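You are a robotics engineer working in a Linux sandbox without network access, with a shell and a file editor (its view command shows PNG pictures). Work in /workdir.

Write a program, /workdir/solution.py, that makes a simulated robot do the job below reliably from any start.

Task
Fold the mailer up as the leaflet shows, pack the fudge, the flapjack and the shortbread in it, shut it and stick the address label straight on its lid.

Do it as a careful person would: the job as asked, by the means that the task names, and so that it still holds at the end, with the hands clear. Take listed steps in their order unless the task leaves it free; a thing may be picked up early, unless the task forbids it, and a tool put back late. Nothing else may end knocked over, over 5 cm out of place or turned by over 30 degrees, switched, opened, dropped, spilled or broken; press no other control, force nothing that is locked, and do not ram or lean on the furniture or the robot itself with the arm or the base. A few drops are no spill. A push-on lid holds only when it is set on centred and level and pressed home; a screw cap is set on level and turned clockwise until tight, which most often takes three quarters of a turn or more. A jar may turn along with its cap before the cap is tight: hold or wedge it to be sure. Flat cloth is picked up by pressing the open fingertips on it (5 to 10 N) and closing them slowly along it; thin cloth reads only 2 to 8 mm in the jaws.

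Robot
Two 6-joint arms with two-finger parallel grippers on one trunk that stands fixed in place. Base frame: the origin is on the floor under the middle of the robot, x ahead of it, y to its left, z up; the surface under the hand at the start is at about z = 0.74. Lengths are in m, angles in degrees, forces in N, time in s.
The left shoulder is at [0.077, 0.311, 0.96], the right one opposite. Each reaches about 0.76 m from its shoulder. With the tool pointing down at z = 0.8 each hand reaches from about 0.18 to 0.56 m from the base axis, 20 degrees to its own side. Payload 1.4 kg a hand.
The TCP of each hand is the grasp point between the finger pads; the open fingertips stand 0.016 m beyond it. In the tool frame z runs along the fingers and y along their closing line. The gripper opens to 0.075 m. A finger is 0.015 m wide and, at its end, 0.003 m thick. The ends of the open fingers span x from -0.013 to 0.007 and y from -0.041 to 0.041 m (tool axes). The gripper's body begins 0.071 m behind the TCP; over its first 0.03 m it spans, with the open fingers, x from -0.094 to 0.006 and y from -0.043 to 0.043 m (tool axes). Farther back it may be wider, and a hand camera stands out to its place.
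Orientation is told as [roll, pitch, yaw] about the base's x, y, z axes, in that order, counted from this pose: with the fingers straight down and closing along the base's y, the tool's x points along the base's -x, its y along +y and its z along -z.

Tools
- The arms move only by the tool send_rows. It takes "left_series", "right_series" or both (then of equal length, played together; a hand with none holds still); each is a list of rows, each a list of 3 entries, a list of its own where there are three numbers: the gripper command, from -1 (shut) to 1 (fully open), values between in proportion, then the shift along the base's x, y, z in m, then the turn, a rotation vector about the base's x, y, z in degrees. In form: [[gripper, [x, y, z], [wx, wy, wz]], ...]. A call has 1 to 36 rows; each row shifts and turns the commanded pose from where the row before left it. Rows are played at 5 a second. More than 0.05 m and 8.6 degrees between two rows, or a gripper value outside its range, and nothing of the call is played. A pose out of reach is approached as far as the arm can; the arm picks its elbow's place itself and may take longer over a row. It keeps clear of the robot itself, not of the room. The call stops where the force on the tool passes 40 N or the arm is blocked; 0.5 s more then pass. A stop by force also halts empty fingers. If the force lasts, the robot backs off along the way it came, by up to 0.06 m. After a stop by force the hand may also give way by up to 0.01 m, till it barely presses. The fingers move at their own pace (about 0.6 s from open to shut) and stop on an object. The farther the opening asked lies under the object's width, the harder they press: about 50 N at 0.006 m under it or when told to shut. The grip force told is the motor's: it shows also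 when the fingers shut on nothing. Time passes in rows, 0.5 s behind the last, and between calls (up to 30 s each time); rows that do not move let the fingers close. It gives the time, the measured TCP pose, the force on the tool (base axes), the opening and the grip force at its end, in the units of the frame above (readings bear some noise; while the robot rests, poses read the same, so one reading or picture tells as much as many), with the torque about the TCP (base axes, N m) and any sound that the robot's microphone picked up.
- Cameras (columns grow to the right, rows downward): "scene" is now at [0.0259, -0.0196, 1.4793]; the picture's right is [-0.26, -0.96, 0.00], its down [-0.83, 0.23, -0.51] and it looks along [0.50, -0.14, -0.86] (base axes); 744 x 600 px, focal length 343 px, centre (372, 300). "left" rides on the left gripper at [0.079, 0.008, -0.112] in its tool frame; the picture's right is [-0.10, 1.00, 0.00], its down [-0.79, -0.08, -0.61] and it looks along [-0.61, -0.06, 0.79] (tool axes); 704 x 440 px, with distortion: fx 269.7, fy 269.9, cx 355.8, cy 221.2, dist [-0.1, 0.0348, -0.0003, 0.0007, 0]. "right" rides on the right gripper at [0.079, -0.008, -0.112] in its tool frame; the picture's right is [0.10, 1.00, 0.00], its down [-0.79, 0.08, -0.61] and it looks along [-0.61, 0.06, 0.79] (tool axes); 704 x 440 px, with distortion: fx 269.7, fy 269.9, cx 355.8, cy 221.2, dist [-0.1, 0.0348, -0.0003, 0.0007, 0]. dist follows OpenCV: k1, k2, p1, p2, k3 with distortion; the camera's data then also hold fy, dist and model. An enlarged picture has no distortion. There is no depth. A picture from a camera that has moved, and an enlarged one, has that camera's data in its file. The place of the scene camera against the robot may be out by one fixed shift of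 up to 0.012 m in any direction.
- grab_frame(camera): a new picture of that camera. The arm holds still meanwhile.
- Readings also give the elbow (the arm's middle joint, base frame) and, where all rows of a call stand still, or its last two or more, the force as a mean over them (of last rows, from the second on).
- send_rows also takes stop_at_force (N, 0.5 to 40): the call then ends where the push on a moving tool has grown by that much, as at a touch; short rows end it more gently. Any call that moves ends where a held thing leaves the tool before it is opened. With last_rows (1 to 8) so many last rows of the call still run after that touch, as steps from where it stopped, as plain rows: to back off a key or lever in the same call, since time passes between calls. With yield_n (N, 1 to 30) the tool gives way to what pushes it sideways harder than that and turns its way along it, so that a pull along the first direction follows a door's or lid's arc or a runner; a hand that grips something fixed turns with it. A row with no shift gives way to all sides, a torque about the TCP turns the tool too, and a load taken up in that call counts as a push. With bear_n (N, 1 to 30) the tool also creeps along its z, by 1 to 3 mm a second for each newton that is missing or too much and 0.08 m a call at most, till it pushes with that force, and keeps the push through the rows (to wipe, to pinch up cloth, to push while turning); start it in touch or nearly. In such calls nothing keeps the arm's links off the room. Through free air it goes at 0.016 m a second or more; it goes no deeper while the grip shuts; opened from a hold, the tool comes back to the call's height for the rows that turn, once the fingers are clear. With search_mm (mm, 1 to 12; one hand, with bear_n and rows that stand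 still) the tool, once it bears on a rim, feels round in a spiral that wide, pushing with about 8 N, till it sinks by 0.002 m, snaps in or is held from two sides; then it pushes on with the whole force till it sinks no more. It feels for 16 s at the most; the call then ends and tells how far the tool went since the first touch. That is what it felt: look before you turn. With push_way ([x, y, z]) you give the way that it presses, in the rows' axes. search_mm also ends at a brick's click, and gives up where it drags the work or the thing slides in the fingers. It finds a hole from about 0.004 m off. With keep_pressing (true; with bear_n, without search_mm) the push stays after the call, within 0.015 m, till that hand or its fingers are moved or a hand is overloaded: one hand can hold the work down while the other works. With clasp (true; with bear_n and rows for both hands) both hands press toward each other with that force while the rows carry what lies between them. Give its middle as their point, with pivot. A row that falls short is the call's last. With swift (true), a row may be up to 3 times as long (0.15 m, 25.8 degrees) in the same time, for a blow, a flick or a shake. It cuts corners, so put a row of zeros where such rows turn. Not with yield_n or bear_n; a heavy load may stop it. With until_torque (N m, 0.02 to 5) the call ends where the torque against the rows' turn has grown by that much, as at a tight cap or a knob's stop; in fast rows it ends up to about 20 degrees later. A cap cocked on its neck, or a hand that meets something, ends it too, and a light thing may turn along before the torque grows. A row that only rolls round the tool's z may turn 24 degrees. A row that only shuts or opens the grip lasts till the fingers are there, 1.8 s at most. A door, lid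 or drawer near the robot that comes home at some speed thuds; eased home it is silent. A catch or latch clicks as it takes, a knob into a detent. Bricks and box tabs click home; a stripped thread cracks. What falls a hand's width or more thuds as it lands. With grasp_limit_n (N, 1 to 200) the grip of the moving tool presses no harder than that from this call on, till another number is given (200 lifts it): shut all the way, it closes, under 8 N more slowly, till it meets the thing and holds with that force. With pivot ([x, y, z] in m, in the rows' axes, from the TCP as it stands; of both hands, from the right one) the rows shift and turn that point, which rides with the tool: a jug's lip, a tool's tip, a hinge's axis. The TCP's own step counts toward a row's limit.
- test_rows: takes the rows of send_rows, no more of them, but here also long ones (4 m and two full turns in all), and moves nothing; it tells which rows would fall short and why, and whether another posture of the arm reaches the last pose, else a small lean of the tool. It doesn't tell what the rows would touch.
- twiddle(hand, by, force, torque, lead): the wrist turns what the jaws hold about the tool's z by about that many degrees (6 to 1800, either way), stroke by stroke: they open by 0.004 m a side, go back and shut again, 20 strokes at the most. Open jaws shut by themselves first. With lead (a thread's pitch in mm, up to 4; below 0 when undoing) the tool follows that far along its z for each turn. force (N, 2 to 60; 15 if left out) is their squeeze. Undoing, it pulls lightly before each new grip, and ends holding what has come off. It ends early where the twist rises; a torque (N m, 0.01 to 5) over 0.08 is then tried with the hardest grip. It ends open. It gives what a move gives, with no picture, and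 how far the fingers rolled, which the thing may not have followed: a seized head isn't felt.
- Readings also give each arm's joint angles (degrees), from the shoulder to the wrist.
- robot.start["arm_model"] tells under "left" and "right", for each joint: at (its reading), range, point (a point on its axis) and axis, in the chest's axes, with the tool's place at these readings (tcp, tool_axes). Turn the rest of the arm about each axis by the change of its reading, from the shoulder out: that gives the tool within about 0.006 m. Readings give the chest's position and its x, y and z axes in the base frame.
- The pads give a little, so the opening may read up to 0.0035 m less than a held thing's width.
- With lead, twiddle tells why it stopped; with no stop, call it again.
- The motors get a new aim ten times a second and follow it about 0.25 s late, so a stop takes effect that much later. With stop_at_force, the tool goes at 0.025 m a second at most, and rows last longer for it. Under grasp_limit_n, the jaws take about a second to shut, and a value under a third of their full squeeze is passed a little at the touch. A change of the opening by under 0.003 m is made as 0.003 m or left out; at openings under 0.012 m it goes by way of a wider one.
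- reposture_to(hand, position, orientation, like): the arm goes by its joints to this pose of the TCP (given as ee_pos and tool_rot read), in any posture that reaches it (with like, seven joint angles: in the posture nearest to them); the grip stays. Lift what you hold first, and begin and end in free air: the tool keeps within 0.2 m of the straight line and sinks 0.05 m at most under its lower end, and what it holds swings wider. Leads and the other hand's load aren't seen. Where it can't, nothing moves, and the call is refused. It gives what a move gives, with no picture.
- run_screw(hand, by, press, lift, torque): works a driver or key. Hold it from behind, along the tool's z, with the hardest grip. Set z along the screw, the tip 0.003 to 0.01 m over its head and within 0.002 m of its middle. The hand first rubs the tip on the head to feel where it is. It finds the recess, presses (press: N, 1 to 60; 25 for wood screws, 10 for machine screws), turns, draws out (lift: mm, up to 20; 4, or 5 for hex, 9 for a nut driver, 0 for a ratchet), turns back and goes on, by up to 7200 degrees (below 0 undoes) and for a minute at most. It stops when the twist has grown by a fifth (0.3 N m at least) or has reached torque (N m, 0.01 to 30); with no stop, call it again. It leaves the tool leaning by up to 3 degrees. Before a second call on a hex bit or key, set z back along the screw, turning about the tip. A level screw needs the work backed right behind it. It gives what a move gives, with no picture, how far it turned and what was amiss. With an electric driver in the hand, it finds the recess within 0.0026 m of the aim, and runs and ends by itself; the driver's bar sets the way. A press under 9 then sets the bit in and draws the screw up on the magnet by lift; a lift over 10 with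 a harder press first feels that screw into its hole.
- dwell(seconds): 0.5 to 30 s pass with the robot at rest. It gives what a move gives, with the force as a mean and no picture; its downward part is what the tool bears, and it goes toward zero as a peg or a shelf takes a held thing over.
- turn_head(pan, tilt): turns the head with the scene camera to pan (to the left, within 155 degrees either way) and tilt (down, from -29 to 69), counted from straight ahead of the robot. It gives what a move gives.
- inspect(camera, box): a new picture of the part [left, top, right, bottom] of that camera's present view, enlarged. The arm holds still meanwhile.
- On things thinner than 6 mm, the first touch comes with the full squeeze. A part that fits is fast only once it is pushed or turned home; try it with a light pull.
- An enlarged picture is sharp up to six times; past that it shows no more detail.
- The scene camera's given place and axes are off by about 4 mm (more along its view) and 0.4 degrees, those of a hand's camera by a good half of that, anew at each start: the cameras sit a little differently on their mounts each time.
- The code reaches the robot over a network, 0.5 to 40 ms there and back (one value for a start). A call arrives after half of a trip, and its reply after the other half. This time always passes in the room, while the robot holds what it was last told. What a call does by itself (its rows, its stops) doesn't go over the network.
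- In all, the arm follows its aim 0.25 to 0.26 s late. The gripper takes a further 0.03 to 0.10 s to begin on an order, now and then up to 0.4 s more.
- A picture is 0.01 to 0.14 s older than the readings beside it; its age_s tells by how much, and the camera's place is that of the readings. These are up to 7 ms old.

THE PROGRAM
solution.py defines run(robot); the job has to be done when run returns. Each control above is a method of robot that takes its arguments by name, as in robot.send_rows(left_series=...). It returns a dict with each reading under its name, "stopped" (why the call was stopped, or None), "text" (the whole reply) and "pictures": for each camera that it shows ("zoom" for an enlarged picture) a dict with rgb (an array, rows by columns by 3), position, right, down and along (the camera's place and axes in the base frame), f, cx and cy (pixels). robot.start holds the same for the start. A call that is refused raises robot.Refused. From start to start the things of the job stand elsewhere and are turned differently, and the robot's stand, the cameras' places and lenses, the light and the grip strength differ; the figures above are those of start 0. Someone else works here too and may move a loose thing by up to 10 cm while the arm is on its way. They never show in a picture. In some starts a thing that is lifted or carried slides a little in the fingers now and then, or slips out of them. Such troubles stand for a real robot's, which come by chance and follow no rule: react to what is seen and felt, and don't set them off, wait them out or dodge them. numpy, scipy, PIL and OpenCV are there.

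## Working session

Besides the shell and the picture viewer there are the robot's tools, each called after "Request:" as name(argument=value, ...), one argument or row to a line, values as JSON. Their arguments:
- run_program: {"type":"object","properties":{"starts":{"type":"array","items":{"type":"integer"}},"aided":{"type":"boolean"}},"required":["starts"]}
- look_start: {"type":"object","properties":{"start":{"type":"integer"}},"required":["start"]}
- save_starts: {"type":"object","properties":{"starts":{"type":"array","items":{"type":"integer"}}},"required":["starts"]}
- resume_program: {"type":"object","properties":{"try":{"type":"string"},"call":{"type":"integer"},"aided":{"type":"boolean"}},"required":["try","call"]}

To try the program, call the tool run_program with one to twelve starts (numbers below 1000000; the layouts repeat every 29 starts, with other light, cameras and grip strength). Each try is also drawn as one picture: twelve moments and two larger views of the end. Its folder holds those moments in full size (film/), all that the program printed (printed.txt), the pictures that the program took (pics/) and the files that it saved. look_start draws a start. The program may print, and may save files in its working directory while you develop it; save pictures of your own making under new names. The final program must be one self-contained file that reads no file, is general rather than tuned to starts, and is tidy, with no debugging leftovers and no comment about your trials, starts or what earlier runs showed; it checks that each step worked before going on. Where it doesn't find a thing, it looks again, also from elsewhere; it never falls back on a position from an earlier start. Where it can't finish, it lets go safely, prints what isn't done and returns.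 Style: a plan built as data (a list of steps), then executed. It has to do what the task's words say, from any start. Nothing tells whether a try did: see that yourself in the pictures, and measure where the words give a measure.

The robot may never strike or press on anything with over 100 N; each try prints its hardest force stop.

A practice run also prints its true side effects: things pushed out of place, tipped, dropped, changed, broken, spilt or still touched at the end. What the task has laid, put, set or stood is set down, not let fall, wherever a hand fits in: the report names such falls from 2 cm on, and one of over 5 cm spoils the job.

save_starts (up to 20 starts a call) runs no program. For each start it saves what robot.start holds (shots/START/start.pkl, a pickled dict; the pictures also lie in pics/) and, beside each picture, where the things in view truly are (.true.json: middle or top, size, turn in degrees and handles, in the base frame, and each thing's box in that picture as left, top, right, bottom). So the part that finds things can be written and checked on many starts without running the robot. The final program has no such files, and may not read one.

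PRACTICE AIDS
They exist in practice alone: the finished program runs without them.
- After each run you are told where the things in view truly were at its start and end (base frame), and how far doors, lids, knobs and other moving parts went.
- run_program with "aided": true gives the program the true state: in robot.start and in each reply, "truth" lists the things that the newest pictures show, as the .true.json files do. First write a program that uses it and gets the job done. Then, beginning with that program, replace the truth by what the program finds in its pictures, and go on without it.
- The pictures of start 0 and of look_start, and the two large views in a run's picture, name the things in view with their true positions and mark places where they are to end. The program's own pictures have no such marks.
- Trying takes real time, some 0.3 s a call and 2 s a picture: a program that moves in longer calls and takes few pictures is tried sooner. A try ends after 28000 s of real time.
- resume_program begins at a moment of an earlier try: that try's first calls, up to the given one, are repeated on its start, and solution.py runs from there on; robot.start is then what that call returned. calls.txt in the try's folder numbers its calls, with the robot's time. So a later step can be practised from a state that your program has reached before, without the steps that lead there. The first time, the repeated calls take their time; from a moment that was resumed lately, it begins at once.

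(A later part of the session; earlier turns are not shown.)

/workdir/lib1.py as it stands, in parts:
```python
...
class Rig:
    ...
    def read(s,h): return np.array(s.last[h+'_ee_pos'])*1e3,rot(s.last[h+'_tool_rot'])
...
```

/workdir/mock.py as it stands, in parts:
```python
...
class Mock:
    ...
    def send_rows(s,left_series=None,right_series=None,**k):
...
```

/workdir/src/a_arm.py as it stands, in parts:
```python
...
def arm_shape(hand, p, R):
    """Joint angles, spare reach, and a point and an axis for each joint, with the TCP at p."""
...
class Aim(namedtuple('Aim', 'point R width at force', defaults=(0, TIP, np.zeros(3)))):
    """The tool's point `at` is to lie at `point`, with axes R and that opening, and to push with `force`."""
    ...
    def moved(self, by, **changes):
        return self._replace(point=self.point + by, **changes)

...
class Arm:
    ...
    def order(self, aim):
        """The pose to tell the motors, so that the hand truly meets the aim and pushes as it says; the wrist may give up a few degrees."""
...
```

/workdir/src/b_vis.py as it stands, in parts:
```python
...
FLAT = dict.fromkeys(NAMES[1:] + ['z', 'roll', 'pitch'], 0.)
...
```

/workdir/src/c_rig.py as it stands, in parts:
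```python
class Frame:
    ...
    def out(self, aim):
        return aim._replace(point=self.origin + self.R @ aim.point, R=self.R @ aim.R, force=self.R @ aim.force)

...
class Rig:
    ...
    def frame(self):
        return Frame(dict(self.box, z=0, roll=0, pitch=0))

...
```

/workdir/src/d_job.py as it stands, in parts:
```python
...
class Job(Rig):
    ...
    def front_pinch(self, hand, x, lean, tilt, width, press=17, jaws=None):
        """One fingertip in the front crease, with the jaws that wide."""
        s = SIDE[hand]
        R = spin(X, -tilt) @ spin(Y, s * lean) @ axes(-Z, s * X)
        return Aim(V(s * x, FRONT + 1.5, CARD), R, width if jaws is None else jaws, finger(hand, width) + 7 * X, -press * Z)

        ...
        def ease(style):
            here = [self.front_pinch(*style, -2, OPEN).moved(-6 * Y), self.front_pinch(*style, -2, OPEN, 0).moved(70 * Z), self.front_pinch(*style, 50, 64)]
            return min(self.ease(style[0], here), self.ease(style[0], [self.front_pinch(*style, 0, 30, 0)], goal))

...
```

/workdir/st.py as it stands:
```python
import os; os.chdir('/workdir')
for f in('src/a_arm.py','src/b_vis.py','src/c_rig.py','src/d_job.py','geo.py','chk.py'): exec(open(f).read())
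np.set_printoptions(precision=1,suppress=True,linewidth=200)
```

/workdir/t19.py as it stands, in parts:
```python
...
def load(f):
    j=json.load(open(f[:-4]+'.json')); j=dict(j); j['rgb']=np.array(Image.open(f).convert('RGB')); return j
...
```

```bash
cd /workdir && ./lq 067_start1 "find_|cal |stand_as|hover|tip_front:88[027]|withdraw" | sed -n '3,60p'
```

```text
== saved 00 at call 29 27s M(342 -106 0|-85) 
 fit (334.3 -110.4|-85.7) q0.69 
32 30s drag:850 r [2.1 0.3 3.5][0.4 -0.3 -0.7] F[0 1 4] w74.9/0 M(342 -106 0|-85) 
33 33s drag:851 r [14.1 -15.4 0.5][-3 -2.6 -0.3] F[4 -7 16] w74.4/0 M(369 -93 0|-85) 
34 34s drag:852 r [2.3 1.8 -3.5][-0.4 -0.6 -0 ] F[-2 7 -2] w74.9/0 M(369 -92 0|-85) 
 fit (361.7 -96.5|-85.8) q0.69 
 fit (361.7 -96.6|-85.8) q0.68 
 fit (361.9 -97.6|-85.7) q0.53 
45 46s tip_front:883 r [1.6 -0.3 -0.4][-0.1 -0.2 -0.6] F[4 -1 20] w69.4/12 M(369 -93 1|-85) 
46 49s tip_front:885 r [2.9 -0.9 -6.9][0.5 -0.4 1.6] F[-2 2 10] w45.5/0 M(367 -93 1|-86) 
 fit (359.1 -96.8|-86.0) front=2 q0.51 
54 59s tip_front:883 r [1.9 -1.1 -0.7][-0.2 -0.6 -0.3] F[1 -3 21] w68.1/11 M(366 -93 1|-86) 
55 62s tip_front:885 r [3.4 -0.9 -6.9][0.9 -0.6 2 ] F[-1 -2 10] w42.6/0 M(364 -94 1|-86) 
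 fit (356.0 -97.7|-86.1) front=2 q0.51 
61 70s tip_front:883 r [2.2 -0.4 -0.6][-0 -0.4 -0.2] F[1 -2 21] w68.9/11 M(363 -94 1|-86) 
62 74s tip_front:885 r [3.9 -1.2 -7.3][0.7 -0.8 1.9] F[-1 1 13] w43.9/0 M(361 -95 1|-86) 
 fit (354.1 -99.1|-86.9) front=3 q0.50 
68 82s tip_front:883 r [2.4 -1.7 -0.7][-0.2 -0.4 -0.5] F[0 -4 22] w68.6/10 M(360 -95 1|-87) front=2
69 85s tip_front:885 r [2.5 -0.1 -7.5][0.9 -0.6 1.6] F[-2 0 12] w43.4/0 M(359 -95 1|-87) front=3
 fit (351.0 -101.3|-87.0) front=4 q0.50 
77 95s tip_front:883 r [2.1 -1.8 -0.4][-0.2 -0.4 -0.8] F[1 -3 20] w65.0/15 M(358 -96 1|-87) front=4
78 98s tip_front:885 r [2.7 -4.5 2.1][-1 -0.7 1.2] F[-1 -2 15] w64.5/12 M(357 -95 0|-86) front=56
 fit (348.5 -97.6|-86.3) front=25 q0.45 
84 107s tip_front:883 r [2.4 -2 -0.5][0 -0.2 -0.4] F[1 -2 20] w61.9/11 M(355 -95 1|-86) front=23
85 110s tip_front:885 r [1.5 -3.8 1.2][-0.3 -0.2 1.2] F[-1 0 15] w58.8/10 M(355 -95 1|-86) front=76
!! step 1 raise the front wall [('raise_front', 898)] Trouble('the front wall does not come up')
GAVE UP at 1
```

```bash
cd /workdir && sed -i 's#^d=$(ls -d /workdir/runs/$1\* | tail -1)#d=/workdir/runs/$1; [ -d $d ] || d=$(ls -d /workdir/runs/$1* | tail -1)#' lq && W=400 ./lq 067_start0 | grep "out of reach" | head -1; cat > t21.py <<'E'
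exec(open('st.py').read())
import pickle
n,d=pickle.load(open('runs/067_start0/state_00.pkl','rb'))
S=pickle.load(open('shots/0/start.pkl','rb'))
class R: start=S
g=Job(R)
for h,a in d['arm'].items(): g.arm[h].__dict__.update(a,aim=Aim(*a['aim']))
g.box=dict(FLAT,x=368,y=-72,yaw=-90,front=90)
print(g.arm['left'].offsets)
for lean in (15,25,35):
  for back in (0,30,100):
    a=g.front_pinch('left',40,lean,3,30,0).moved(7*Z); a=g.frame.out(a.moved(-back*a.R[:,2]))
    print(lean,back,arm_shape('left',*g.arm['left'].order(a))[:2],g.arm['left'].ease(a))
E
python3 t21.py; sed -n '66,70p' runs/067_start0/calls.txt; ./lq 067_start1 "find_|cal |stand_as|hover|tip_front:88[027]|withdraw" | sed -n '3,60p'
```

```text
69 90s let_go:939 l [0 0 0][0 0 0] F[0 0 0] w30.3/0 left hand out of reach, approached as far as the arm can: row 1 (row 1: the arm can't take that pose from this posture; short by 0.0 m and 3.0 degrees) M(388 -77 1|-90 t1) front=61
[ 0.8  0.3 -0.4  1.5  0.6  0.8]
15 0 (array([ 54.9,  40.6,  99. ,  28.4,  78.3, -33.8]), np.float64(136.01317353468187)) 53.968018905541555
15 30 (array([ 54.1,  36.2,  99. ,  33. ,  78.1, -34.6]), np.float64(136.02746237473764)) 53.99143418744639
15 100 (array([ 52.1,  27.5,  95.9,  45.1,  77.8, -36.6]), np.float64(126.9514269546392)) 41.90779635772747
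25 0 (array([ 52. ,  35.3, 110.3,  14.7,  71.8, -34.5]), np.float64(172.3303517660886)) 53.971249945331124
25 30 (array([ 50.6,  30.1, 111.3,  19.3,  71.4, -35.9]), np.float64(175.7532970606277)) 55.06750235611931
25 100 (array([ 47.2,  19.3, 110.6,  31.9,  70.4, -39.4]), np.float64(173.4557852091259)) 55.10309261539187
35 0 (array([ 48.9,  31.9, 120.3,   0.4,  64.9, -34.5]), np.float64(207.30861307556262)) 53.839654609533966
35 30 (array([ 46.9,  26.1, 122.2,   5.2,  64. , -36.5]), np.float64(214.05146249189892)) 52.811440069691315
35 100 (array([ 41.5,  13.7, 123.3,  18.9,  61.8, -42. ]), np.float64(218.18356897661647)) 51.683205556249305
66 84.8 s send_rows
67 85.6 s send_rows
68 88.4 s send_rows
69 89.8 s send_rows
70 91.3 s send_rows
== saved 00 at call 29 26s M(474 14 0|-123) 
 fit (468.2 20.0|-122.3) q0.69 
 fit (468.5 20.0|-122.3) q0.70 
 fit (469.2 23.9|-122.3) front=5 q0.52 
39 37s tip_front:883 r [-1.3 -1.7 2.1][-0.6 0.8 -0.2] F[2 0 19] w68.3/10 M(473 15 1|-123) 
40 40s tip_front:885 r [1.1 -0.4 1.1][1.2 -0.3 0.7] F[-1 -2 18] w65.1/11 M(473 15 0|-123) front=50
 fit (467.0 25.4|-122.6) front=24 q0.34 
45 47s tip_front:883 r [-0.1 -1.8 1.8][-0.6 0.2 -0.2] F[2 -1 19] w63.4/14 M(470 17 1|-124) front=20
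46 51s tip_front:885 r [1.2 -0.3 1.9][1.1 0 1 ] F[2 -2 18] w59.6/10 M(470 17 0|-124) front=72
 fit (466.8 28.0|-123.1) front=34 q0.42 
54 61s tip_front:883 r [-3 -0.7 2.2][-0.1 1 -0.2] F[0 1 19] w51.8/2 M(467 18 1|-124) front=39
55 STOP stopped in row 4 (right hand): the held thing left the tool; the comma
56 65s tip_front:885 r [-2.8 2.5 -0.9][1.8 0.6 1 ] F[1 -3 20] w43.7/0 M(469 19 0|-124) front=96
 fit (465.1 29.1|-122.9) front=46 q0.41 
59 70s grip_front:914 r [3.5 0.2 -3.2][-0 -0.6 -0.5] F[-1 0 2] w72.0/0 M(469 19 1|-124) front=48
60 73s grip_front:915 r [-2.8 -2.8 2.8][-0 0.5 -0 ] F[3 -2 3] w2.1/56 M(467 24 0|-124) front=92
61 74s grip_front:921 r [-3 -0.2 0.7][-0.2 0.6 -0.1] F[-5 3 0] w2.1/56 M(470 25 0|-124) front=89
62 77s slide:947 r [-4.7 7.8 0.6][1.6 1.1 -1.7] F[0 1 4] w2.1/56 M(384 3 2|-93 t1) front=87
63 83s let_go:939 r [1.5 4 -1.8][1.7 -0.4 -1.1] F[1 -1 2] w30.2/1 M(394 2 1|-93 t1) front=60
64 84s let_go:940 r [3 -4.8 -9.9][-0.4 -1.3 -0.1] F[0 -2 -4] w30.1/0 M(393 -11 1|-90) front=50
== saved 01 at call 65 86s M(393 -11 1|-90) 
 fit (387.2 -6.0|-88.7) front=49 q0.65 
68 90s grip_front:914 l [-0.4 0.3 2.6][0.3 0.2 0.5] F[0 2 2] w69.4/0 M(393 -11 1|-90) front=50
69 93s grip_front:915 l [4.2 1.2 4.8][0.5 -0.8 -0.3] F[-1 -3 3] w2.1/56 M(394 -14 1|-90) front=92
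70 94s grip_front:921 l [1.1 1 0.9][-0.6 -0.8 -0.2] F[3 3 -3] w2.1/56 M(395 -14 1|-90) front=90
71 96s slide:947 l [7.2 4.8 4.1][1.4 -1.2 -0.5] F[1 -1 2] w2.1/56 M(316 -19 2|-92 t1) front=87
72 99s fold_back:966 r [4.9 -2.4 -0.9][-0 -1.2 -0.1] F[0 -1 1] w0.0/43 M(316 -18 2|-92 t1) front=87
73 101s fold_back:967 r [5.6 -1.6 2.9][0.2 -1.7 0 ] F[0 -2 17] w0.0/43 M(316 -18 2|-92 t1) front=87
74 104s fold_back:968 l [-4.6 3.8 0.1][1.3 -0.1 -1.5] F[-3 -9 -1] w2.1/56 M(382 -19 63|-94 t91) front=9 back=91
75 105s insist:659 l [-4 3.9 0.4][1.3 -0.1 -1.6] F[-2 -1 0] w2.1/56 M(382 -19 63|-94 t91) front=9 back=91
76 106s insist:659 l [-3.6 4 0.7][1.1 -0.2 -1.6] F[-1 1 2] w2.1/57 M(382 -19 63|-94 t91) front=9 back=91
77 107s insist:659 l [-3.4 1.6 0.6][0.6 -0.2 -1.5] F[0 1 2] w2.1/56 M(380 -19 63|-94 t90) front=11 back=90
78 108s fold_back:971 l [-4 -5.7 -1.7][-0.9 -0 -1.6] F[1 4 13] w2.1/56 M(376 -18 62|-94 t86) front=16 back=86
79 110s fold_back:972 r [0.5 -4.5 -7.6][-0.6 -1 -0.2] F[-1 1 -2] w0.0/43 M(376 -18 62|-94 t86) front=16
80 112s fold_back:973 l [1.4 -11.2 5.1][-1.7 -0.3 -0.4] F[0 0 6] w2.1/56 M(413 -22 44|-92 t136) front=-31 innerR=-2 topR=-2 outerR=-5
81 wait 10 M(413 -22 44|-92 t136) front=-32 innerR=-2 topR=-2 outerR=-5
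82 127s fold_back:976 l [4.5 4.8 4.4][1.2 -0.7 -0.3] F[-1 0 2] w2.1/56 M(322 -22 2|-91 t1) front=87 back=64
83 129s slide:947 l [3.6 1.5 3.5][0.7 -0.6 -0.4] F[-1 -1 3] w2.1/56 M(379 -24 2|-92 t1) front=88
 fit (374.7 -20.0|-90.8) front=88 back=64 lid=-3 q0.64 bearL~4.9 bearR~1.7
 fit (374.5 -20.0|-90.8) front=88 back=64 lid=-2 q0.64 bearL~4.9 bearR~1.7
 fit (375.0 -20.3|-90.9) front=87 back=19 q0.43 back~1.7 lid~2.7 bearL~5.0 bearR~3.7
== saved 02 at call 85 131s M(379 -24 2|-92 t1) front=88 back=64
86 134s slide:947 l [1.7 1.6 4.5][0.6 -0.7 -0.3] F[-1 0 3] w2.1/56 M(380 -28 2|-91 t1) front=86 back=64
87 139s set_back:997 r [20.4 -0.2 6.1][-0.6 -0.6 -2.6] F[7 2 9] w40.6/0 M(381 -28 2|-91 t1) front=85
91 STOP stopped in row 4 (right hand): the force on the tool passed its limit 
91 143s set_back:999 r [0 0 0][0 0 0] F[2 4 2] w30.9/0 M(381 -28 2|-91 t1) front=85
!! step 3 crease the back wall [('set_back', 999), ('move', 1468), ('move', 623)] Trouble('the arm was stopped: stopped in row 4 (right hand): the force on the tool passed its limit at 40 N 
98 154s park:679 l [3 1.3 -1.1][0.1 -0.1 -0.1] F[2 2 -1] w0.0/42 M(373 -10 0|-93) back=68
99 160s park:679 r [-3.9 -2 -3 ][-0.3 -0.4 -0.4] F[1 0 1] w0.0/38 M(373 -10 0|-93) 
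GAVE UP at 3
```

```bash
cd /workdir && sed -n '936,949p' solution.py; sed -n '60,66p' runs/067_start1/calls.txt; ls runs/067_start0/; grep -n "can't take" runs/*/log.txt | cut -c1-150 | head
```

```text
    def let_go(self, hand, back=100):
        """Opens the jaws and draws them off along the fingers."""
        free = self.aim(hand)._replace(width=30, force=np.zeros(3))
        self.move({hand: [free]}, rest=1)
        self.move({hand: [free.moved(-back * free.R[:, 2])]})
        self.grips.pop(hand, None)

    def slide(self, hand, **place):
        """Draws the mailer over the table by the wall in that hand."""
        start, end = (V(box['x'], box['y'], box['yaw']) for box in (self.box, dict(self.box, **place)))
        path = [self.carry(hand, x=x, y=y, yaw=yaw).moved(8 * Z) for x, y, yaw in (start, self.waypoint(start, end), end)]
        self.move({hand: path + [self.carry(hand, **place)]}, step=25, turn=4, rest=1)
        self.box.update(place)
        self.shift((self.now(hand).point - self.aim(hand).point) * V(1, 1, 0))
60 72.9 s send_rows
61 73.6 s send_rows
62 76.8 s send_rows
63 82.6 s send_rows
64 83.7 s send_rows
65 86.0 s send_rows
66 86.7 s send_rows
calls.txt
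film
film.png
log.txt
pics
printed.txt
solution.py
state_00.pkl
runs/021_start19/log.txt:25:25  t 29.0 | l [-33.4  40.6 117.1] dev [69.  30.6  1.7] [   6.3   30.9 -100.9] F [-0.8 -0.6  0.2] w 75.0/0 left hand out o
runs/067_start0/log.txt:57:69 90s let_go:939 l [0. 0. 0.][0. 0. 0.] F[0 0 0] w30.3/0 left hand out of reach, approached as far as the arm can: row 1 (
```

```bash
cd /workdir && cat > solution.py <<'E'
def run(robot):
    print(robot.start['text'][:700].replace('\n',' | '))
    z=[[-.2,[0,0,0],[0,0,0]]]*2
    try: print(robot.test_rows(left_series=z)['text'][:300])
    except Exception as e: print(e)
    r=robot.send_rows(left_series=z); print(r['text'][:800].replace('\n',' | '))
E
```

```text
(no output)
```

Request:
resume_program(
  try="067_start0",
  call=68,
)

```text
start 0: the program ran to its end; ended at 90 s after 2 calls; force stops 0; side effects: bakes box front is still touched; picture: runs/068_start0/film.png
truly, at the start (base frame, m): mailer middle [0.452, -0.091, 0.741], turned -61.0 degrees; fudge middle [0.386, 0.269, 0.756], turned -99.0 degrees; mailer inside top [0.456, -0.089, 0.743], turned -61.0 degrees; flapjack middle [0.472, 0.259, 0.756], turned -96.0 degrees; shortbread middle [0.559, 0.25, 0.756], turned -93.0 degrees; address label middle [0.478, -0.478, 0.815], turned -63.0 degrees; orange t-shirt middle [0.421, 0.461, 0.751], its own corners (two of the hem, then the upper outer ends) [[0.54, 0.485, 0.753], [0.538, 0.42, 0.749], [0.452, 0.391, 0.749], [0.453, 0.534, 0.751]], the middle of its top edge [0.546, 0.464, 0.748], 27% lying open; label feeder middle [0.511, -0.46, 0.777], turned -63.0 degrees; mailer right front ear middle [0.43, -0.244, 0.741], turned to -0.0 degrees (shut 90.0, open 0.0); home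 bakes board middle [0.472, 0.259, 0.744], turned -96.0 degrees; mailer front wall middle [0.369, -0.138, 0.741], turned to 0.0 degrees (shut 90.0, open 0.0); mailer right inner wall middle [0.554, -0.272, 0.741], turned to 0.0 degrees (shut 90.0, open 0.0); mailer right wall top middle [0.536, -0.24, 0.741], turned to 0.0 degrees (shut 90.0, open 0.0); mailer right outer wall middle [0.517, -0.207, 0.741], turned to 0.0 degrees (shut 90.0, open 0.0); mailer left inner wall middle [0.35, 0.091, 0.741], turned to 0.0 degrees (shut 90.0, open 0.0)
truly, at the end (base frame, m): mailer middle [0.388, -0.077, 0.742], turned -90.0 degrees; fudge middle [0.386, 0.269, 0.756], turned -99.0 degrees; mailer inside top [0.392, -0.077, 0.744], turned -90.0 degrees; flapjack middle [0.472, 0.259, 0.756], turned -96.0 degrees; shortbread middle [0.559, 0.25, 0.756], turned -93.0 degrees; address label middle [0.478, -0.478, 0.815], turned -63.0 degrees; mailer front wall middle [0.31, -0.077, 0.773], turned to 61.3 degrees (shut 90.0, open 0.0); mailer left front ear middle [0.31, 0.045, 0.772], turned to 0.0 degrees (shut 90.0, open 0.0); mailer left outer wall middle [0.388, 0.056, 0.742], turned to -0.0 degrees (shut 90.0, open 0.0); mailer left wall top middle [0.388, 0.093, 0.742], turned to -0.0 degrees (shut 90.0, open 0.0); mailer right front ear middle [0.311, -0.2, 0.772], turned to -0.0 degrees (shut 90.0, open 0.0); mailer left inner wall middle [0.388, 0.131, 0.742], turned to 0.0 degrees (shut 90.0, open 0.0); mailer back wall middle [0.484, -0.077, 0.742], turned to 0.5 degrees (shut 90.0, open 0.0); mailer left back ear middle [0.482, 0.045, 0.742], turned to 0.2 degrees (shut 90.0, open 0.0); mailer right outer wall middle [0.388, -0.21, 0.742], turned to 0.0 degrees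 (shut 90.0, open 0.0); mailer right wall top middle [0.388, -0.248, 0.742], turned to -0.0 degrees (shut 90.0, open 0.0)
truly, parts that move: mailer right front ear turns from 90 (shut) to 0 (open) degrees: -0 at the start, -0 to -0 on the way, -0 at the end; mailer front wall turns from 90 (shut) to 0 (open) degrees: 0 at the start, 0 to 96.9 on the way, 61.3 at the end; mailer right inner wall turns from 90 (shut) to 0 (open) degrees: 0 at the start, 0 to 0 on the way, 0 at the end; mailer right wall top turns from 90 (shut) to 0 (open) degrees: 0 at the start, -0.1 to 0 on the way, -0 at the end; mailer right outer wall turns from 90 (shut) to 0 (open) degrees: 0 at the start, 0 to 0.4 on the way, 0 at the end; mailer left inner wall turns from 90 (shut) to 0 (open) degrees: 0 at the start, 0 to 0 on the way, 0 at the end; mailer left wall top turns from 90 (shut) to 0 (open) degrees: 0 at the start, 0 to 0 on the way, -0 at the end; mailer left outer wall turns from 90 (shut) to 0 (open) degrees: 0 at the start, 0 to 0.2 on the way, -0 at the end
clock: 88.4 | left_ee_pos: [0.3042, -0.0349, 0.765] | left_tool_rot: [2.1, -26.7, -90.1] | left_force: [0.9, -1.0, 4.9] | left_ft_torque: [0.05, -0.17, 0.18] | left_gripper_width: 0.002 | left_grasp_force: 49.9 | left_joint angles: [51.5, 35.1, 0.0, 112.4, 9.7, 75.5, -35.1] | left_elbow: [0.1672, 0.165, 1.1762] | right_ee_pos: [0.2789, -0.3605, 0.9684] | right_tool_rot: [2.7, 0.3, 42.5] | right_force: [0.5, -0.7, 0.4] | right_ft_torque: [0.06, 0.01, 0.05] | right_gripper_width: 0.0 | right_grasp_force: 39.4 | right_joint angles: [-8.0, -2.0, 0.0, 109.3, 74.9, 88.5, -50.5] | right_elbow: [0.071, -0.301, 1.2241] | left joints allow a turn about the tool's z of: [80.0, -160.0] | chest position: [0.0, 0.0001, 0.9599] | chest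 axes: [
every row is in reach
clock: 89.8 | left_ee_pos: [0.3054, -0.0361, 0.7662] | left_tool_rot: [2.5, -27.0, -90.2] | left_force: [0.2, -0.2, 0.0] | left_mean force: [0.6, -1.57, 0.77] | left_ft_torque: [0.01, -0.03, 0.02] | left_gripper_width: 0.0303 | left_grasp_force: 0.3 | left_joint angles: [51.5, 35.0, 0.0, 112.4, 9.5, 75.6, -35.1] | left_elbow: [0.1672, 0.1659, 1.176] | left hand out of reach, approached as far as the arm can: row 1 (row 1: the arm can't take that pose from this posture; short by 0.0 m and 3.0 degrees) | right_ee_pos: [0.2789, -0.3605, 0.9684] | right_tool_rot: [2.7, 0.3, 42.5] | right_force: [-0.3, -0.8, 0.7] | right_mean force: [0.15, -0.55, 0.11] | right_ft_torque: [-0.02, 0.0, 0.02] | right_gripper_width: 0.0 | right_grasp_force: 38.1 | right_joint angles: [-8.0, -2.0, 0.0, 109.3, 74.9, 88.5, -50.5] | right_elbow: [0.071, -0
```

```bash
cd /workdir && ./lq 067_start8 "find_|cal |stand_as|hover|tip_front:88[0237]|withdraw" | sed -n '3,/saved 03/p' | grep -v " fit" | cut -c1-170
```

```text
== saved 00 at call 29 27s M(342 -12 0|-87) 
32 30s drag:850 r [-0 2.2 1.8][0.2 -0.2 -0.4] F[0 -1 3] w75.0/0 M(342 -12 0|-87) 
33 34s drag:851 r [-1.7 -2.5 0.2][-0.2 0.3 1 ] F[-3 -6 13] w74.8/0 M(370 -33 0|-84) 
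34 35s drag:852 r [-2.5 -1.3 -2.5][-0.4 0.4 0.4] F[-3 7 -3] w75.0/0 M(370 -33 0|-84) 
47 52s tip_front:885 r [-6 0.4 1.6][-0.2 1.7 -0.2] F[-3 -1 14] w43.4/0 M(373 -33 1|-84) 
55 64s tip_front:885 r [4.6 -1.8 -3.4][0.7 -0.9 1.7] F[-1 -4 14] w44.8/0 M(370 -35 1|-85) 
63 77s tip_front:885 r [3.2 0.2 -5.9][0.6 -0.6 1.6] F[-2 -2 12] w44.2/0 M(367 -36 1|-85) front=3
70 88s tip_front:885 r [-0 2.4 -6.7][1.7 -0.1 1.2] F[0 -3 16] w45.1/0 M(367 -37 1|-85) front=6
77 100s tip_front:885 r [-1 -3.4 2.4][-0.4 0.4 1.3] F[-1 -2 16] w64.7/10 M(365 -38 0|-85) front=56
86 113s tip_front:885 r [2.7 -4 2.7][0 -1.1 1.1] F[-1 0 17] w59.1/10 M(362 -39 1|-85) front=75
89 118s grip_front:914 r [0.5 1.4 -0.4][0.9 -0.5 -0.1] F[-1 -1 2] w74.8/0 M(362 -39 1|-85) front=35
90 121s grip_front:915 r [-9.4 8.8 11.9][2.9 2.5 0.5] F[0 -3 5] w2.2/51 M(370 -31 0|-85) front=89
91 122s grip_front:921 r [-6.3 1.7 2.8][1.4 2 0.4] F[1 4 -2] w2.2/50 M(371 -27 2|-85 t1) front=88
92 124s slide:947 r [-8.4 4.8 6.7][2.1 1.7 1.2] F[1 0 3] w2.2/51 M(369 -39 4|-89 t2) front=85 back=2
93 125s let_go:939 r [-6.9 0.1 4.5][1.1 1.5 0.7] F[1 -1 2] w30.2/1 M(371 -39 5|-89 t3) front=67 back=2
94 126s let_go:940 r [1.7 0.8 -6 ][-0.1 -0.7 -0.2] F[-3 -3 -2] w30.2/0 M(370 -73 1|-79) front=46
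== saved 01 at call 95 128s M(370 -73 1|-79) front=46
98 132s grip_front:914 r [3.4 2.8 3.7][0 -0.2 -0.2] F[1 1 2] w71.7/0 M(370 -73 1|-79) front=46
99 140s grip_front:915 r [-1.3 1.2 3.8][0.5 0.3 0.4] F[-1 -3 2] w3.1/8 M(373 -70 1|-80) front=90
100 141s grip_front:921 r [-0.6 0.6 0.3][-0.2 0.4 0.1] F[1 1 0] w2.8/8 M(373 -71 1|-80) front=88
101 143s slide:947 r [-0.1 6.5 4.3][1.4 0.2 0.4] F[1 -1 2] w2.8/8 M(313 -68 3|-90 t2) front=85 back=2
102 147s fold_back:966 l [-0.2 1.3 3.1][0.3 0.1 0.4] F[-4 -8 2] w0.0/39 M(313 -68 3|-90 t2) front=85 back=2
103 148s fold_back:967 l [-0.7 2 3 ][-0.1 0.8 -0 ] F[-2 -7 15] w0.0/39 M(313 -68 3|-90 t2) front=85 back=2
104 151s fold_back:968 r [6 0.7 3.6][0.7 -1.1 1.5] F[-1 -5 0] w3.4/11 M(377 -74 66|-86 t85) front=17 back=82 outerR=-2 lid=4
105 152s fold_back:971 r [7.1 -1.6 -1.4][-0.6 -1.5 1.5] F[-2 1 12] w3.6/11 M(376 -74 62|-85 t84) front=20 back=84 outerR=-2
106 154s fold_back:972 l [-3.4 0.5 -7 ][-0.5 0.4 0 ] F[1 0 -5] w0.0/40 M(376 -74 62|-86 t84) front=20 outerR=-2
107 157s fold_back:973 r [1.5 -3.6 2.5][-1.2 -0 -0.2] F[1 -4 9] w2.8/8 M(415 -71 42|-91 t138) front=-34 outerR=-4 outerL=-2 topR=-3
108 wait 10 M(416 -71 43|-91 t138) front=-34 outerR=-4 outerL=-2 topR=-3
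109 172s fold_back:976 r [-0.4 5.7 5 ][0.7 0.5 0.4] F[0 0 2] w3.1/10 M(321 -69 3|-92 t3) front=83 back=64
110 174s slide:947 r [-2.6 5.9 6.1][1.2 0.4 0.8] F[0 -1 3] w3.1/9 M(378 -64 4|-90 t3) front=83
== saved 02 at call 112 176s M(378 -64 4|-90 t3) front=83 back=64
113 179s slide:947 r [-1.1 5.3 4.7][0.8 0.1 -0.1] F[0 0 3] w3.1/9 M(381 -46 3|-92 t3) front=80 back=64
114 184s set_back:997 l [-1.8 -1.5 0.1][-0.1 0.1 -0.1] F[0 -7 2] w40.9/0 M(381 -45 3|-92 t2) front=80
118 189s set_back:999 l [0 2 0.9][0.1 -0 -0 ] F[1 -1 2] w2.2/51 M(381 -46 3|-92 t2) bearL=2 front=80 back=74
119 190s let_go:939 r [0.2 0.9 2 ][0.2 0.1 -0 ] F[1 -1 2] w30.2/0 M(383 -47 5|-91 t4) front=60 back=76
120 191s let_go:940 r [3.4 -0.7 -1 ][-0.4 -0.5 -0.1] F[-1 1 -4] w30.2/0 M(386 -50 1|-89) back=72 front=43
122 199s set_back:1005 l [4.1 7.4 1.6][0.7 -3.9 3.3] F[-2 -1 17] w2.2/51 M(383 -51 1|-91) bearL=-48 back=150 front=42
123 wait 10 M(379 -50 1|-93) bearL=-49 back=152 front=42
124 215s set_back:1008 l [1 0.6 -0.2][0.5 0.2 -0.1] F[0 -3 2] w2.2/51 M(378 -51 11|-92 t5) bearL=2 outerL=2 topL=2 back=91 front=42
125 216s let_go:939 l [0.6 0.3 -2.6][0.3 0.3 -0.1] F[1 -1 1] w30.2/0 M(378 -50 0|-91) bearL=-9 back=91 front=42
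126 217s let_go:940 l [0.6 -1.2 -7.6][-0.9 -0 -0 ] F[1 -1 -1] w30.2/0 M(378 -50 0|-91) bearL=-9 back=91
127 218s set_back:1010 l [1.4 0.5 -5.7][-1 -0.2 -0 ] F[1 -2 -2] w30.2/0 M(378 -50 0|-91) bearL=-9 back~91
== saved 03 at call 129 223s M(378 -50 0|-91) bearR=-24
```

```bash
cd /workdir && ./lq 067_start8 "find_|cal |stand_as|hover|withdraw" | sed -n '/saved 13/,$p' | sed -E 's/(fud|fla|sho)\([^)]*\) ?//g; s/(front|back)=(8[7-9]|9[0-3]) ?//g; s/back~[0-9]*//' | cut -c1-170
```

```text
== saved 13 at call 293 504s M(440 -21 0|-90) 
 fit (440.2 -17.7|-89.0) q0.71 
295 507s fold_flap:1218 r [-5 -1.8 0.9][-0.9 -0.5 0.4] F[5 -13 -7] w49.8/0 M(440 -21 0|-90) 
299 512s fold_flap:1220 r [2.6 -2.1 -2 ][-0.4 0.4 0.2] F[-1 4 1] w2.2/50 M(446 -21 0|-89) flap=7 lid=7 
300 516s fold_flap:1223 r [6.2 -10.7 6.4][-0.2 0.9 -0.2] F[1 -1 3] w2.0/51 M(447 -21 0|-89) flap=87 
301 wait 6 M(447 -21 0|-89) flap=88 
302 525s fold_flap:1225 r [5.3 -5.9 -1.8][0.6 -0.5 -0.8] F[0 0 -3] w24.1/0 M(446 -20 0|-90) flap=51 
303 526s fold_flap:1227 r [1.7 -5.3 -0.4][0.7 -0.5 -0.9] F[-3 2 -2] w24.1/0 M(446 -20 0|-90) flap=50 
== saved 14 at call 304 530s M(446 -20 0|-90) 
 fit (444.9 -17.3|-89.7) lid=3 flap=48 q0.71 
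306 533s tuck_wings:1263 l [3.4 -0.4 2.2][0.2 -0.5 0 ] F[-1 -7 0] w43.7/0 r [0 -0.7 1.2][-0.4 -0.4 0.5] F[2 1 2] w43.7/0 M(446 -20 0|-90) sho(-5 0 10|-
310 538s tuck_wings:1265 l [-0.3 1.1 2.6][0.3 -0.2 -0.1] F[0 -2 0] w2.0/51 r [-1.4 -2.3 3.1][0.4 0.3 0.1] F[-2 -2 0] w2.2/51 M(445 -19 1|-92) sho(-5 -0 9
311 543s tuck_wings:1268 l [0.7 0.4 3.6][0.5 -0.2 0.1] F[-4 -2 1] w2.2/51 r [-0.7 -0.2 2.2][0.8 1.3 0.5] F[-1 3 0] w2.2/51 M(446 -20 1|-91) sho(-5 -0 9|-
312 546s tuck_wings:1269 l [2.8 3.6 6.1][0.6 -1.3 -0.1] F[-2 1 3] w2.2/51 r [0.9 -1 7.1][-2.2 -0.5 0.6] F[1 1 0] w2.0/51 M(449 -21 1|-92) sho(-5 1 10|-
313 547s leave_wing:1240 r [0.1 -2.7 4.8][-2.6 -1 0.7] F[0 1 -1] w12.9/0 M(449 -21 1|-92) wingL=93 wingR=86 
314 548s leave_wing:1241 r [-2.3 -2 4.6][-3.2 -2.4 1.5] F[-2 3 -5] w12.9/0 M(449 -21 1|-92) wingL=93 wingR=86 flap=48 lid=30
315 550s leave_wing:1242 r [-4 -6.1 -1.9][-0 0.6 0.5] F[-1 -2 -4] w12.9/0 M(449 -22 1|-92) wingL=93 flap=48 lid=30 wingR=86
 fit (449.1 -18.6|-91.4) lid=33 flap=47 wingR=89 wingL=89 q0.77 
317 554s tuck_wings:1274 r [-6.5 1.5 2.5][-0.5 1 -0.6] F[-1 0 2] w30.0/0 M(449 -22 1|-92) wingL=93 flap=48 lid=30 wingR=86
321 558s tuck_wings:1276 r [0.4 -2.1 2.5][0.2 -0.1 -0 ] F[1 -1 3] w30.2/1 M(449 -22 0|-92) wingL=92 flap=53 lid=30 wingR=86 
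322 560s leave_wing:1240 l [-0.4 1.7 0.9][-0.1 0.6 0.5] F[-1 -1 0] w13.2/0 M(449 -22 0|-92) wingL=86 flap=53 lid=30 wingR=86 front=9
323 561s leave_wing:1241 l [-2 -0.8 -3.8][-1.9 3.5 0.1] F[0 2 0] w13.2/0 M(449 -22 0|-92) flap=53 wingL=86 lid=30 wingR=86 
324 563s leave_wing:1242 l [0.1 -2.5 -2.1][-0.1 0.3 0.5] F[1 -2 -2] w13.2/0 M(449 -22 0|-92) flap=53 lid=30 wingR=86 wingL=86 back=9
325 564s tuck_wings:1279 r [0.8 0.5 2.8][0.5 0 0.1] F[-2 1 5] w30.2/1 M(449 -22 0|-92) flap=62 lid=31 wingR=86 wingL=87 bac
326 566s tuck_wings:1279 r [1.3 -4.1 -1.7][-0.4 -0.4 0.1] F[-1 2 5] w30.2/0 M(449 -22 0|-92) flap=62 lid=41 wingR=88 wingL=88 front=
327 567s tuck_wings:1279 r [0.9 -2.4 0 ][-0.1 0.1 -0.2] F[-1 2 4] w30.2/1 M(449 -22 0|-92) flap=62 lid=48 wingR=88 wingL=88 
328 wait 3 M(449 -22 0|-92) flap=61 lid=48 wingR=88 wingL=88 
329 573s tuck_wings:1282 r [-1.2 0.8 -2.7][0.8 -0.8 -0.2] F[-2 7 3] w30.0/0 M(449 -22 0|-92) wingL=87 wingR=87 flap=50 lid=33
== saved 15 at call 329 573s M(449 -22 0|-92) wingL=87 wingR=87 flap=50 lid=33
 fit (448.8 -19.1|-91.0) lid=36 flap=46 wingR=89 wingL=89 q0.75 
331 575s tuck_flap:1298 r [-1.1 0.1 -0.8][0.5 -0.3 0 ] F[-1 2 1] w65.8/0 M(449 -22 0|-92) flap=50 lid=33 wingR=87 wingL=87 
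334 578s tuck_flap:1300 r [1.8 -0.1 0.2][-0.3 0 -0.1] F[-2 4 1] w65.8/0 M(449 -22 0|-92) flap=50 lid=33 wingR=87 wingL=87 
335 580s tuck_flap:1303 r [1.5 -1.8 1.7][-0.1 0.2 -0.2] F[-2 2 2] w65.8/0 M(449 -22 0|-92) flap=75 lid=35 wingR=87 wingL=87 
336 582s tuck_flap:1303 r [3 -5.4 6.2][-0.7 0.1 0 ] F[0 -2 2] w65.8/1 M(449 -22 0|-92) flap=83 lid=37 wingR=88 wingL=88 
337 583s tuck_flap:1303 r [3.6 -4 4.6][-0.6 0 -0.1] F[-3 2 4] w65.8/0 M(450 -22 0|-92) flap=98 lid=38 wingR=88 wingL=88 bac
338 584s tuck_flap:1303 r [4 3.4 5.4][0.6 -0.4 0 ] F[-1 0 3] w65.8/0 M(466 -22 0|-90) flap=98 lid=42 wingR=88 wingL=88 back=9
339 585s tuck_flap:1303 r [4.2 2.4 3.6][0.4 0 -0.2] F[-2 1 3] w66.1/2 M(467 -22 0|-90) flap=100 lid=47 wingR=88 wingL=88 b
340 587s tuck_flap:1303 r [3.9 2.7 1.3][0.5 0.1 -0.4] F[-1 1 2] w66.1/1 M(467 -22 0|-90) flap=101 lid=53 wingR=88 wingL=88
341 588s tuck_flap:1303 r [3.5 2.7 1.4][0.7 0.1 -0.4] F[-1 3 2] w65.8/1 M(467 -22 0|-90) flap=99 lid=58 wingR=88 wingL=88 
342 589s tuck_flap:1303 r [2.7 1.3 2.8][0.2 0.5 -0.3] F[-4 5 1] w66.1/2 M(467 -22 0|-90) flap=96 lid=62 wingR=89 wingL=89 
343 590s tuck_flap:1305 r [3.2 3.1 5.7][1.5 0.5 -0.5] F[1 -1 3] w69.4/3 M(467 -22 0|-90) flap=82 lid=66 wingR=89 wingL=89 
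344 592s tuck_flap:1305 r [3.6 2.7 1.7][1.4 0.2 -0.5] F[2 -2 2] w72.8/2 M(467 -22 0|-90) flap=61 lid=74 wingR=89 wingL=89 
345 593s tuck_flap:1305 r [4.9 2.8 -3.8][0.7 -0.1 -0.5] F[-4 6 2] w72.5/1 M(467 -22 0|-90) flap=58 lid=84 wingR=89 wingL=8
346 594s tuck_flap:1305 r [4.2 3.8 4 ][1.7 -0.3 -0.6] F[2 -2 8] w72.5/0 M(467 -22 0|-90) flap=49 lid=86 wingR=89 wingL=89 
347 wait 10 M(467 -22 0|-90) flap=49 lid=87 wingR=89 wingL=89
348 606s tuck_flap:1308 r [3.9 1.5 -1.1][0.4 -0.7 -0.3] F[-4 6 1] w75.0/0 M(467 -22 0|-90) flap=49 lid=70 wingR=89 wingL=8
 fit (428.1 -20.3|-89.1) lid=98 flap=88 wingR=89 wingL=89 q0.46 flap~4.0
 fit (464.3 -19.5|-89.2) lid=79 flap=71 wingR=89 wingL=89 q0.62 
 fit (464.0 -19.2|-89.2) lid=73 flap=58 wingR=89 wingL=89 q0.66 flap~2.0
!! step 16 tuck in the flap and shut the lid [('tuck_flap', 1312)] Trouble('the lid has not stayed shut')
GAVE UP at 16
```

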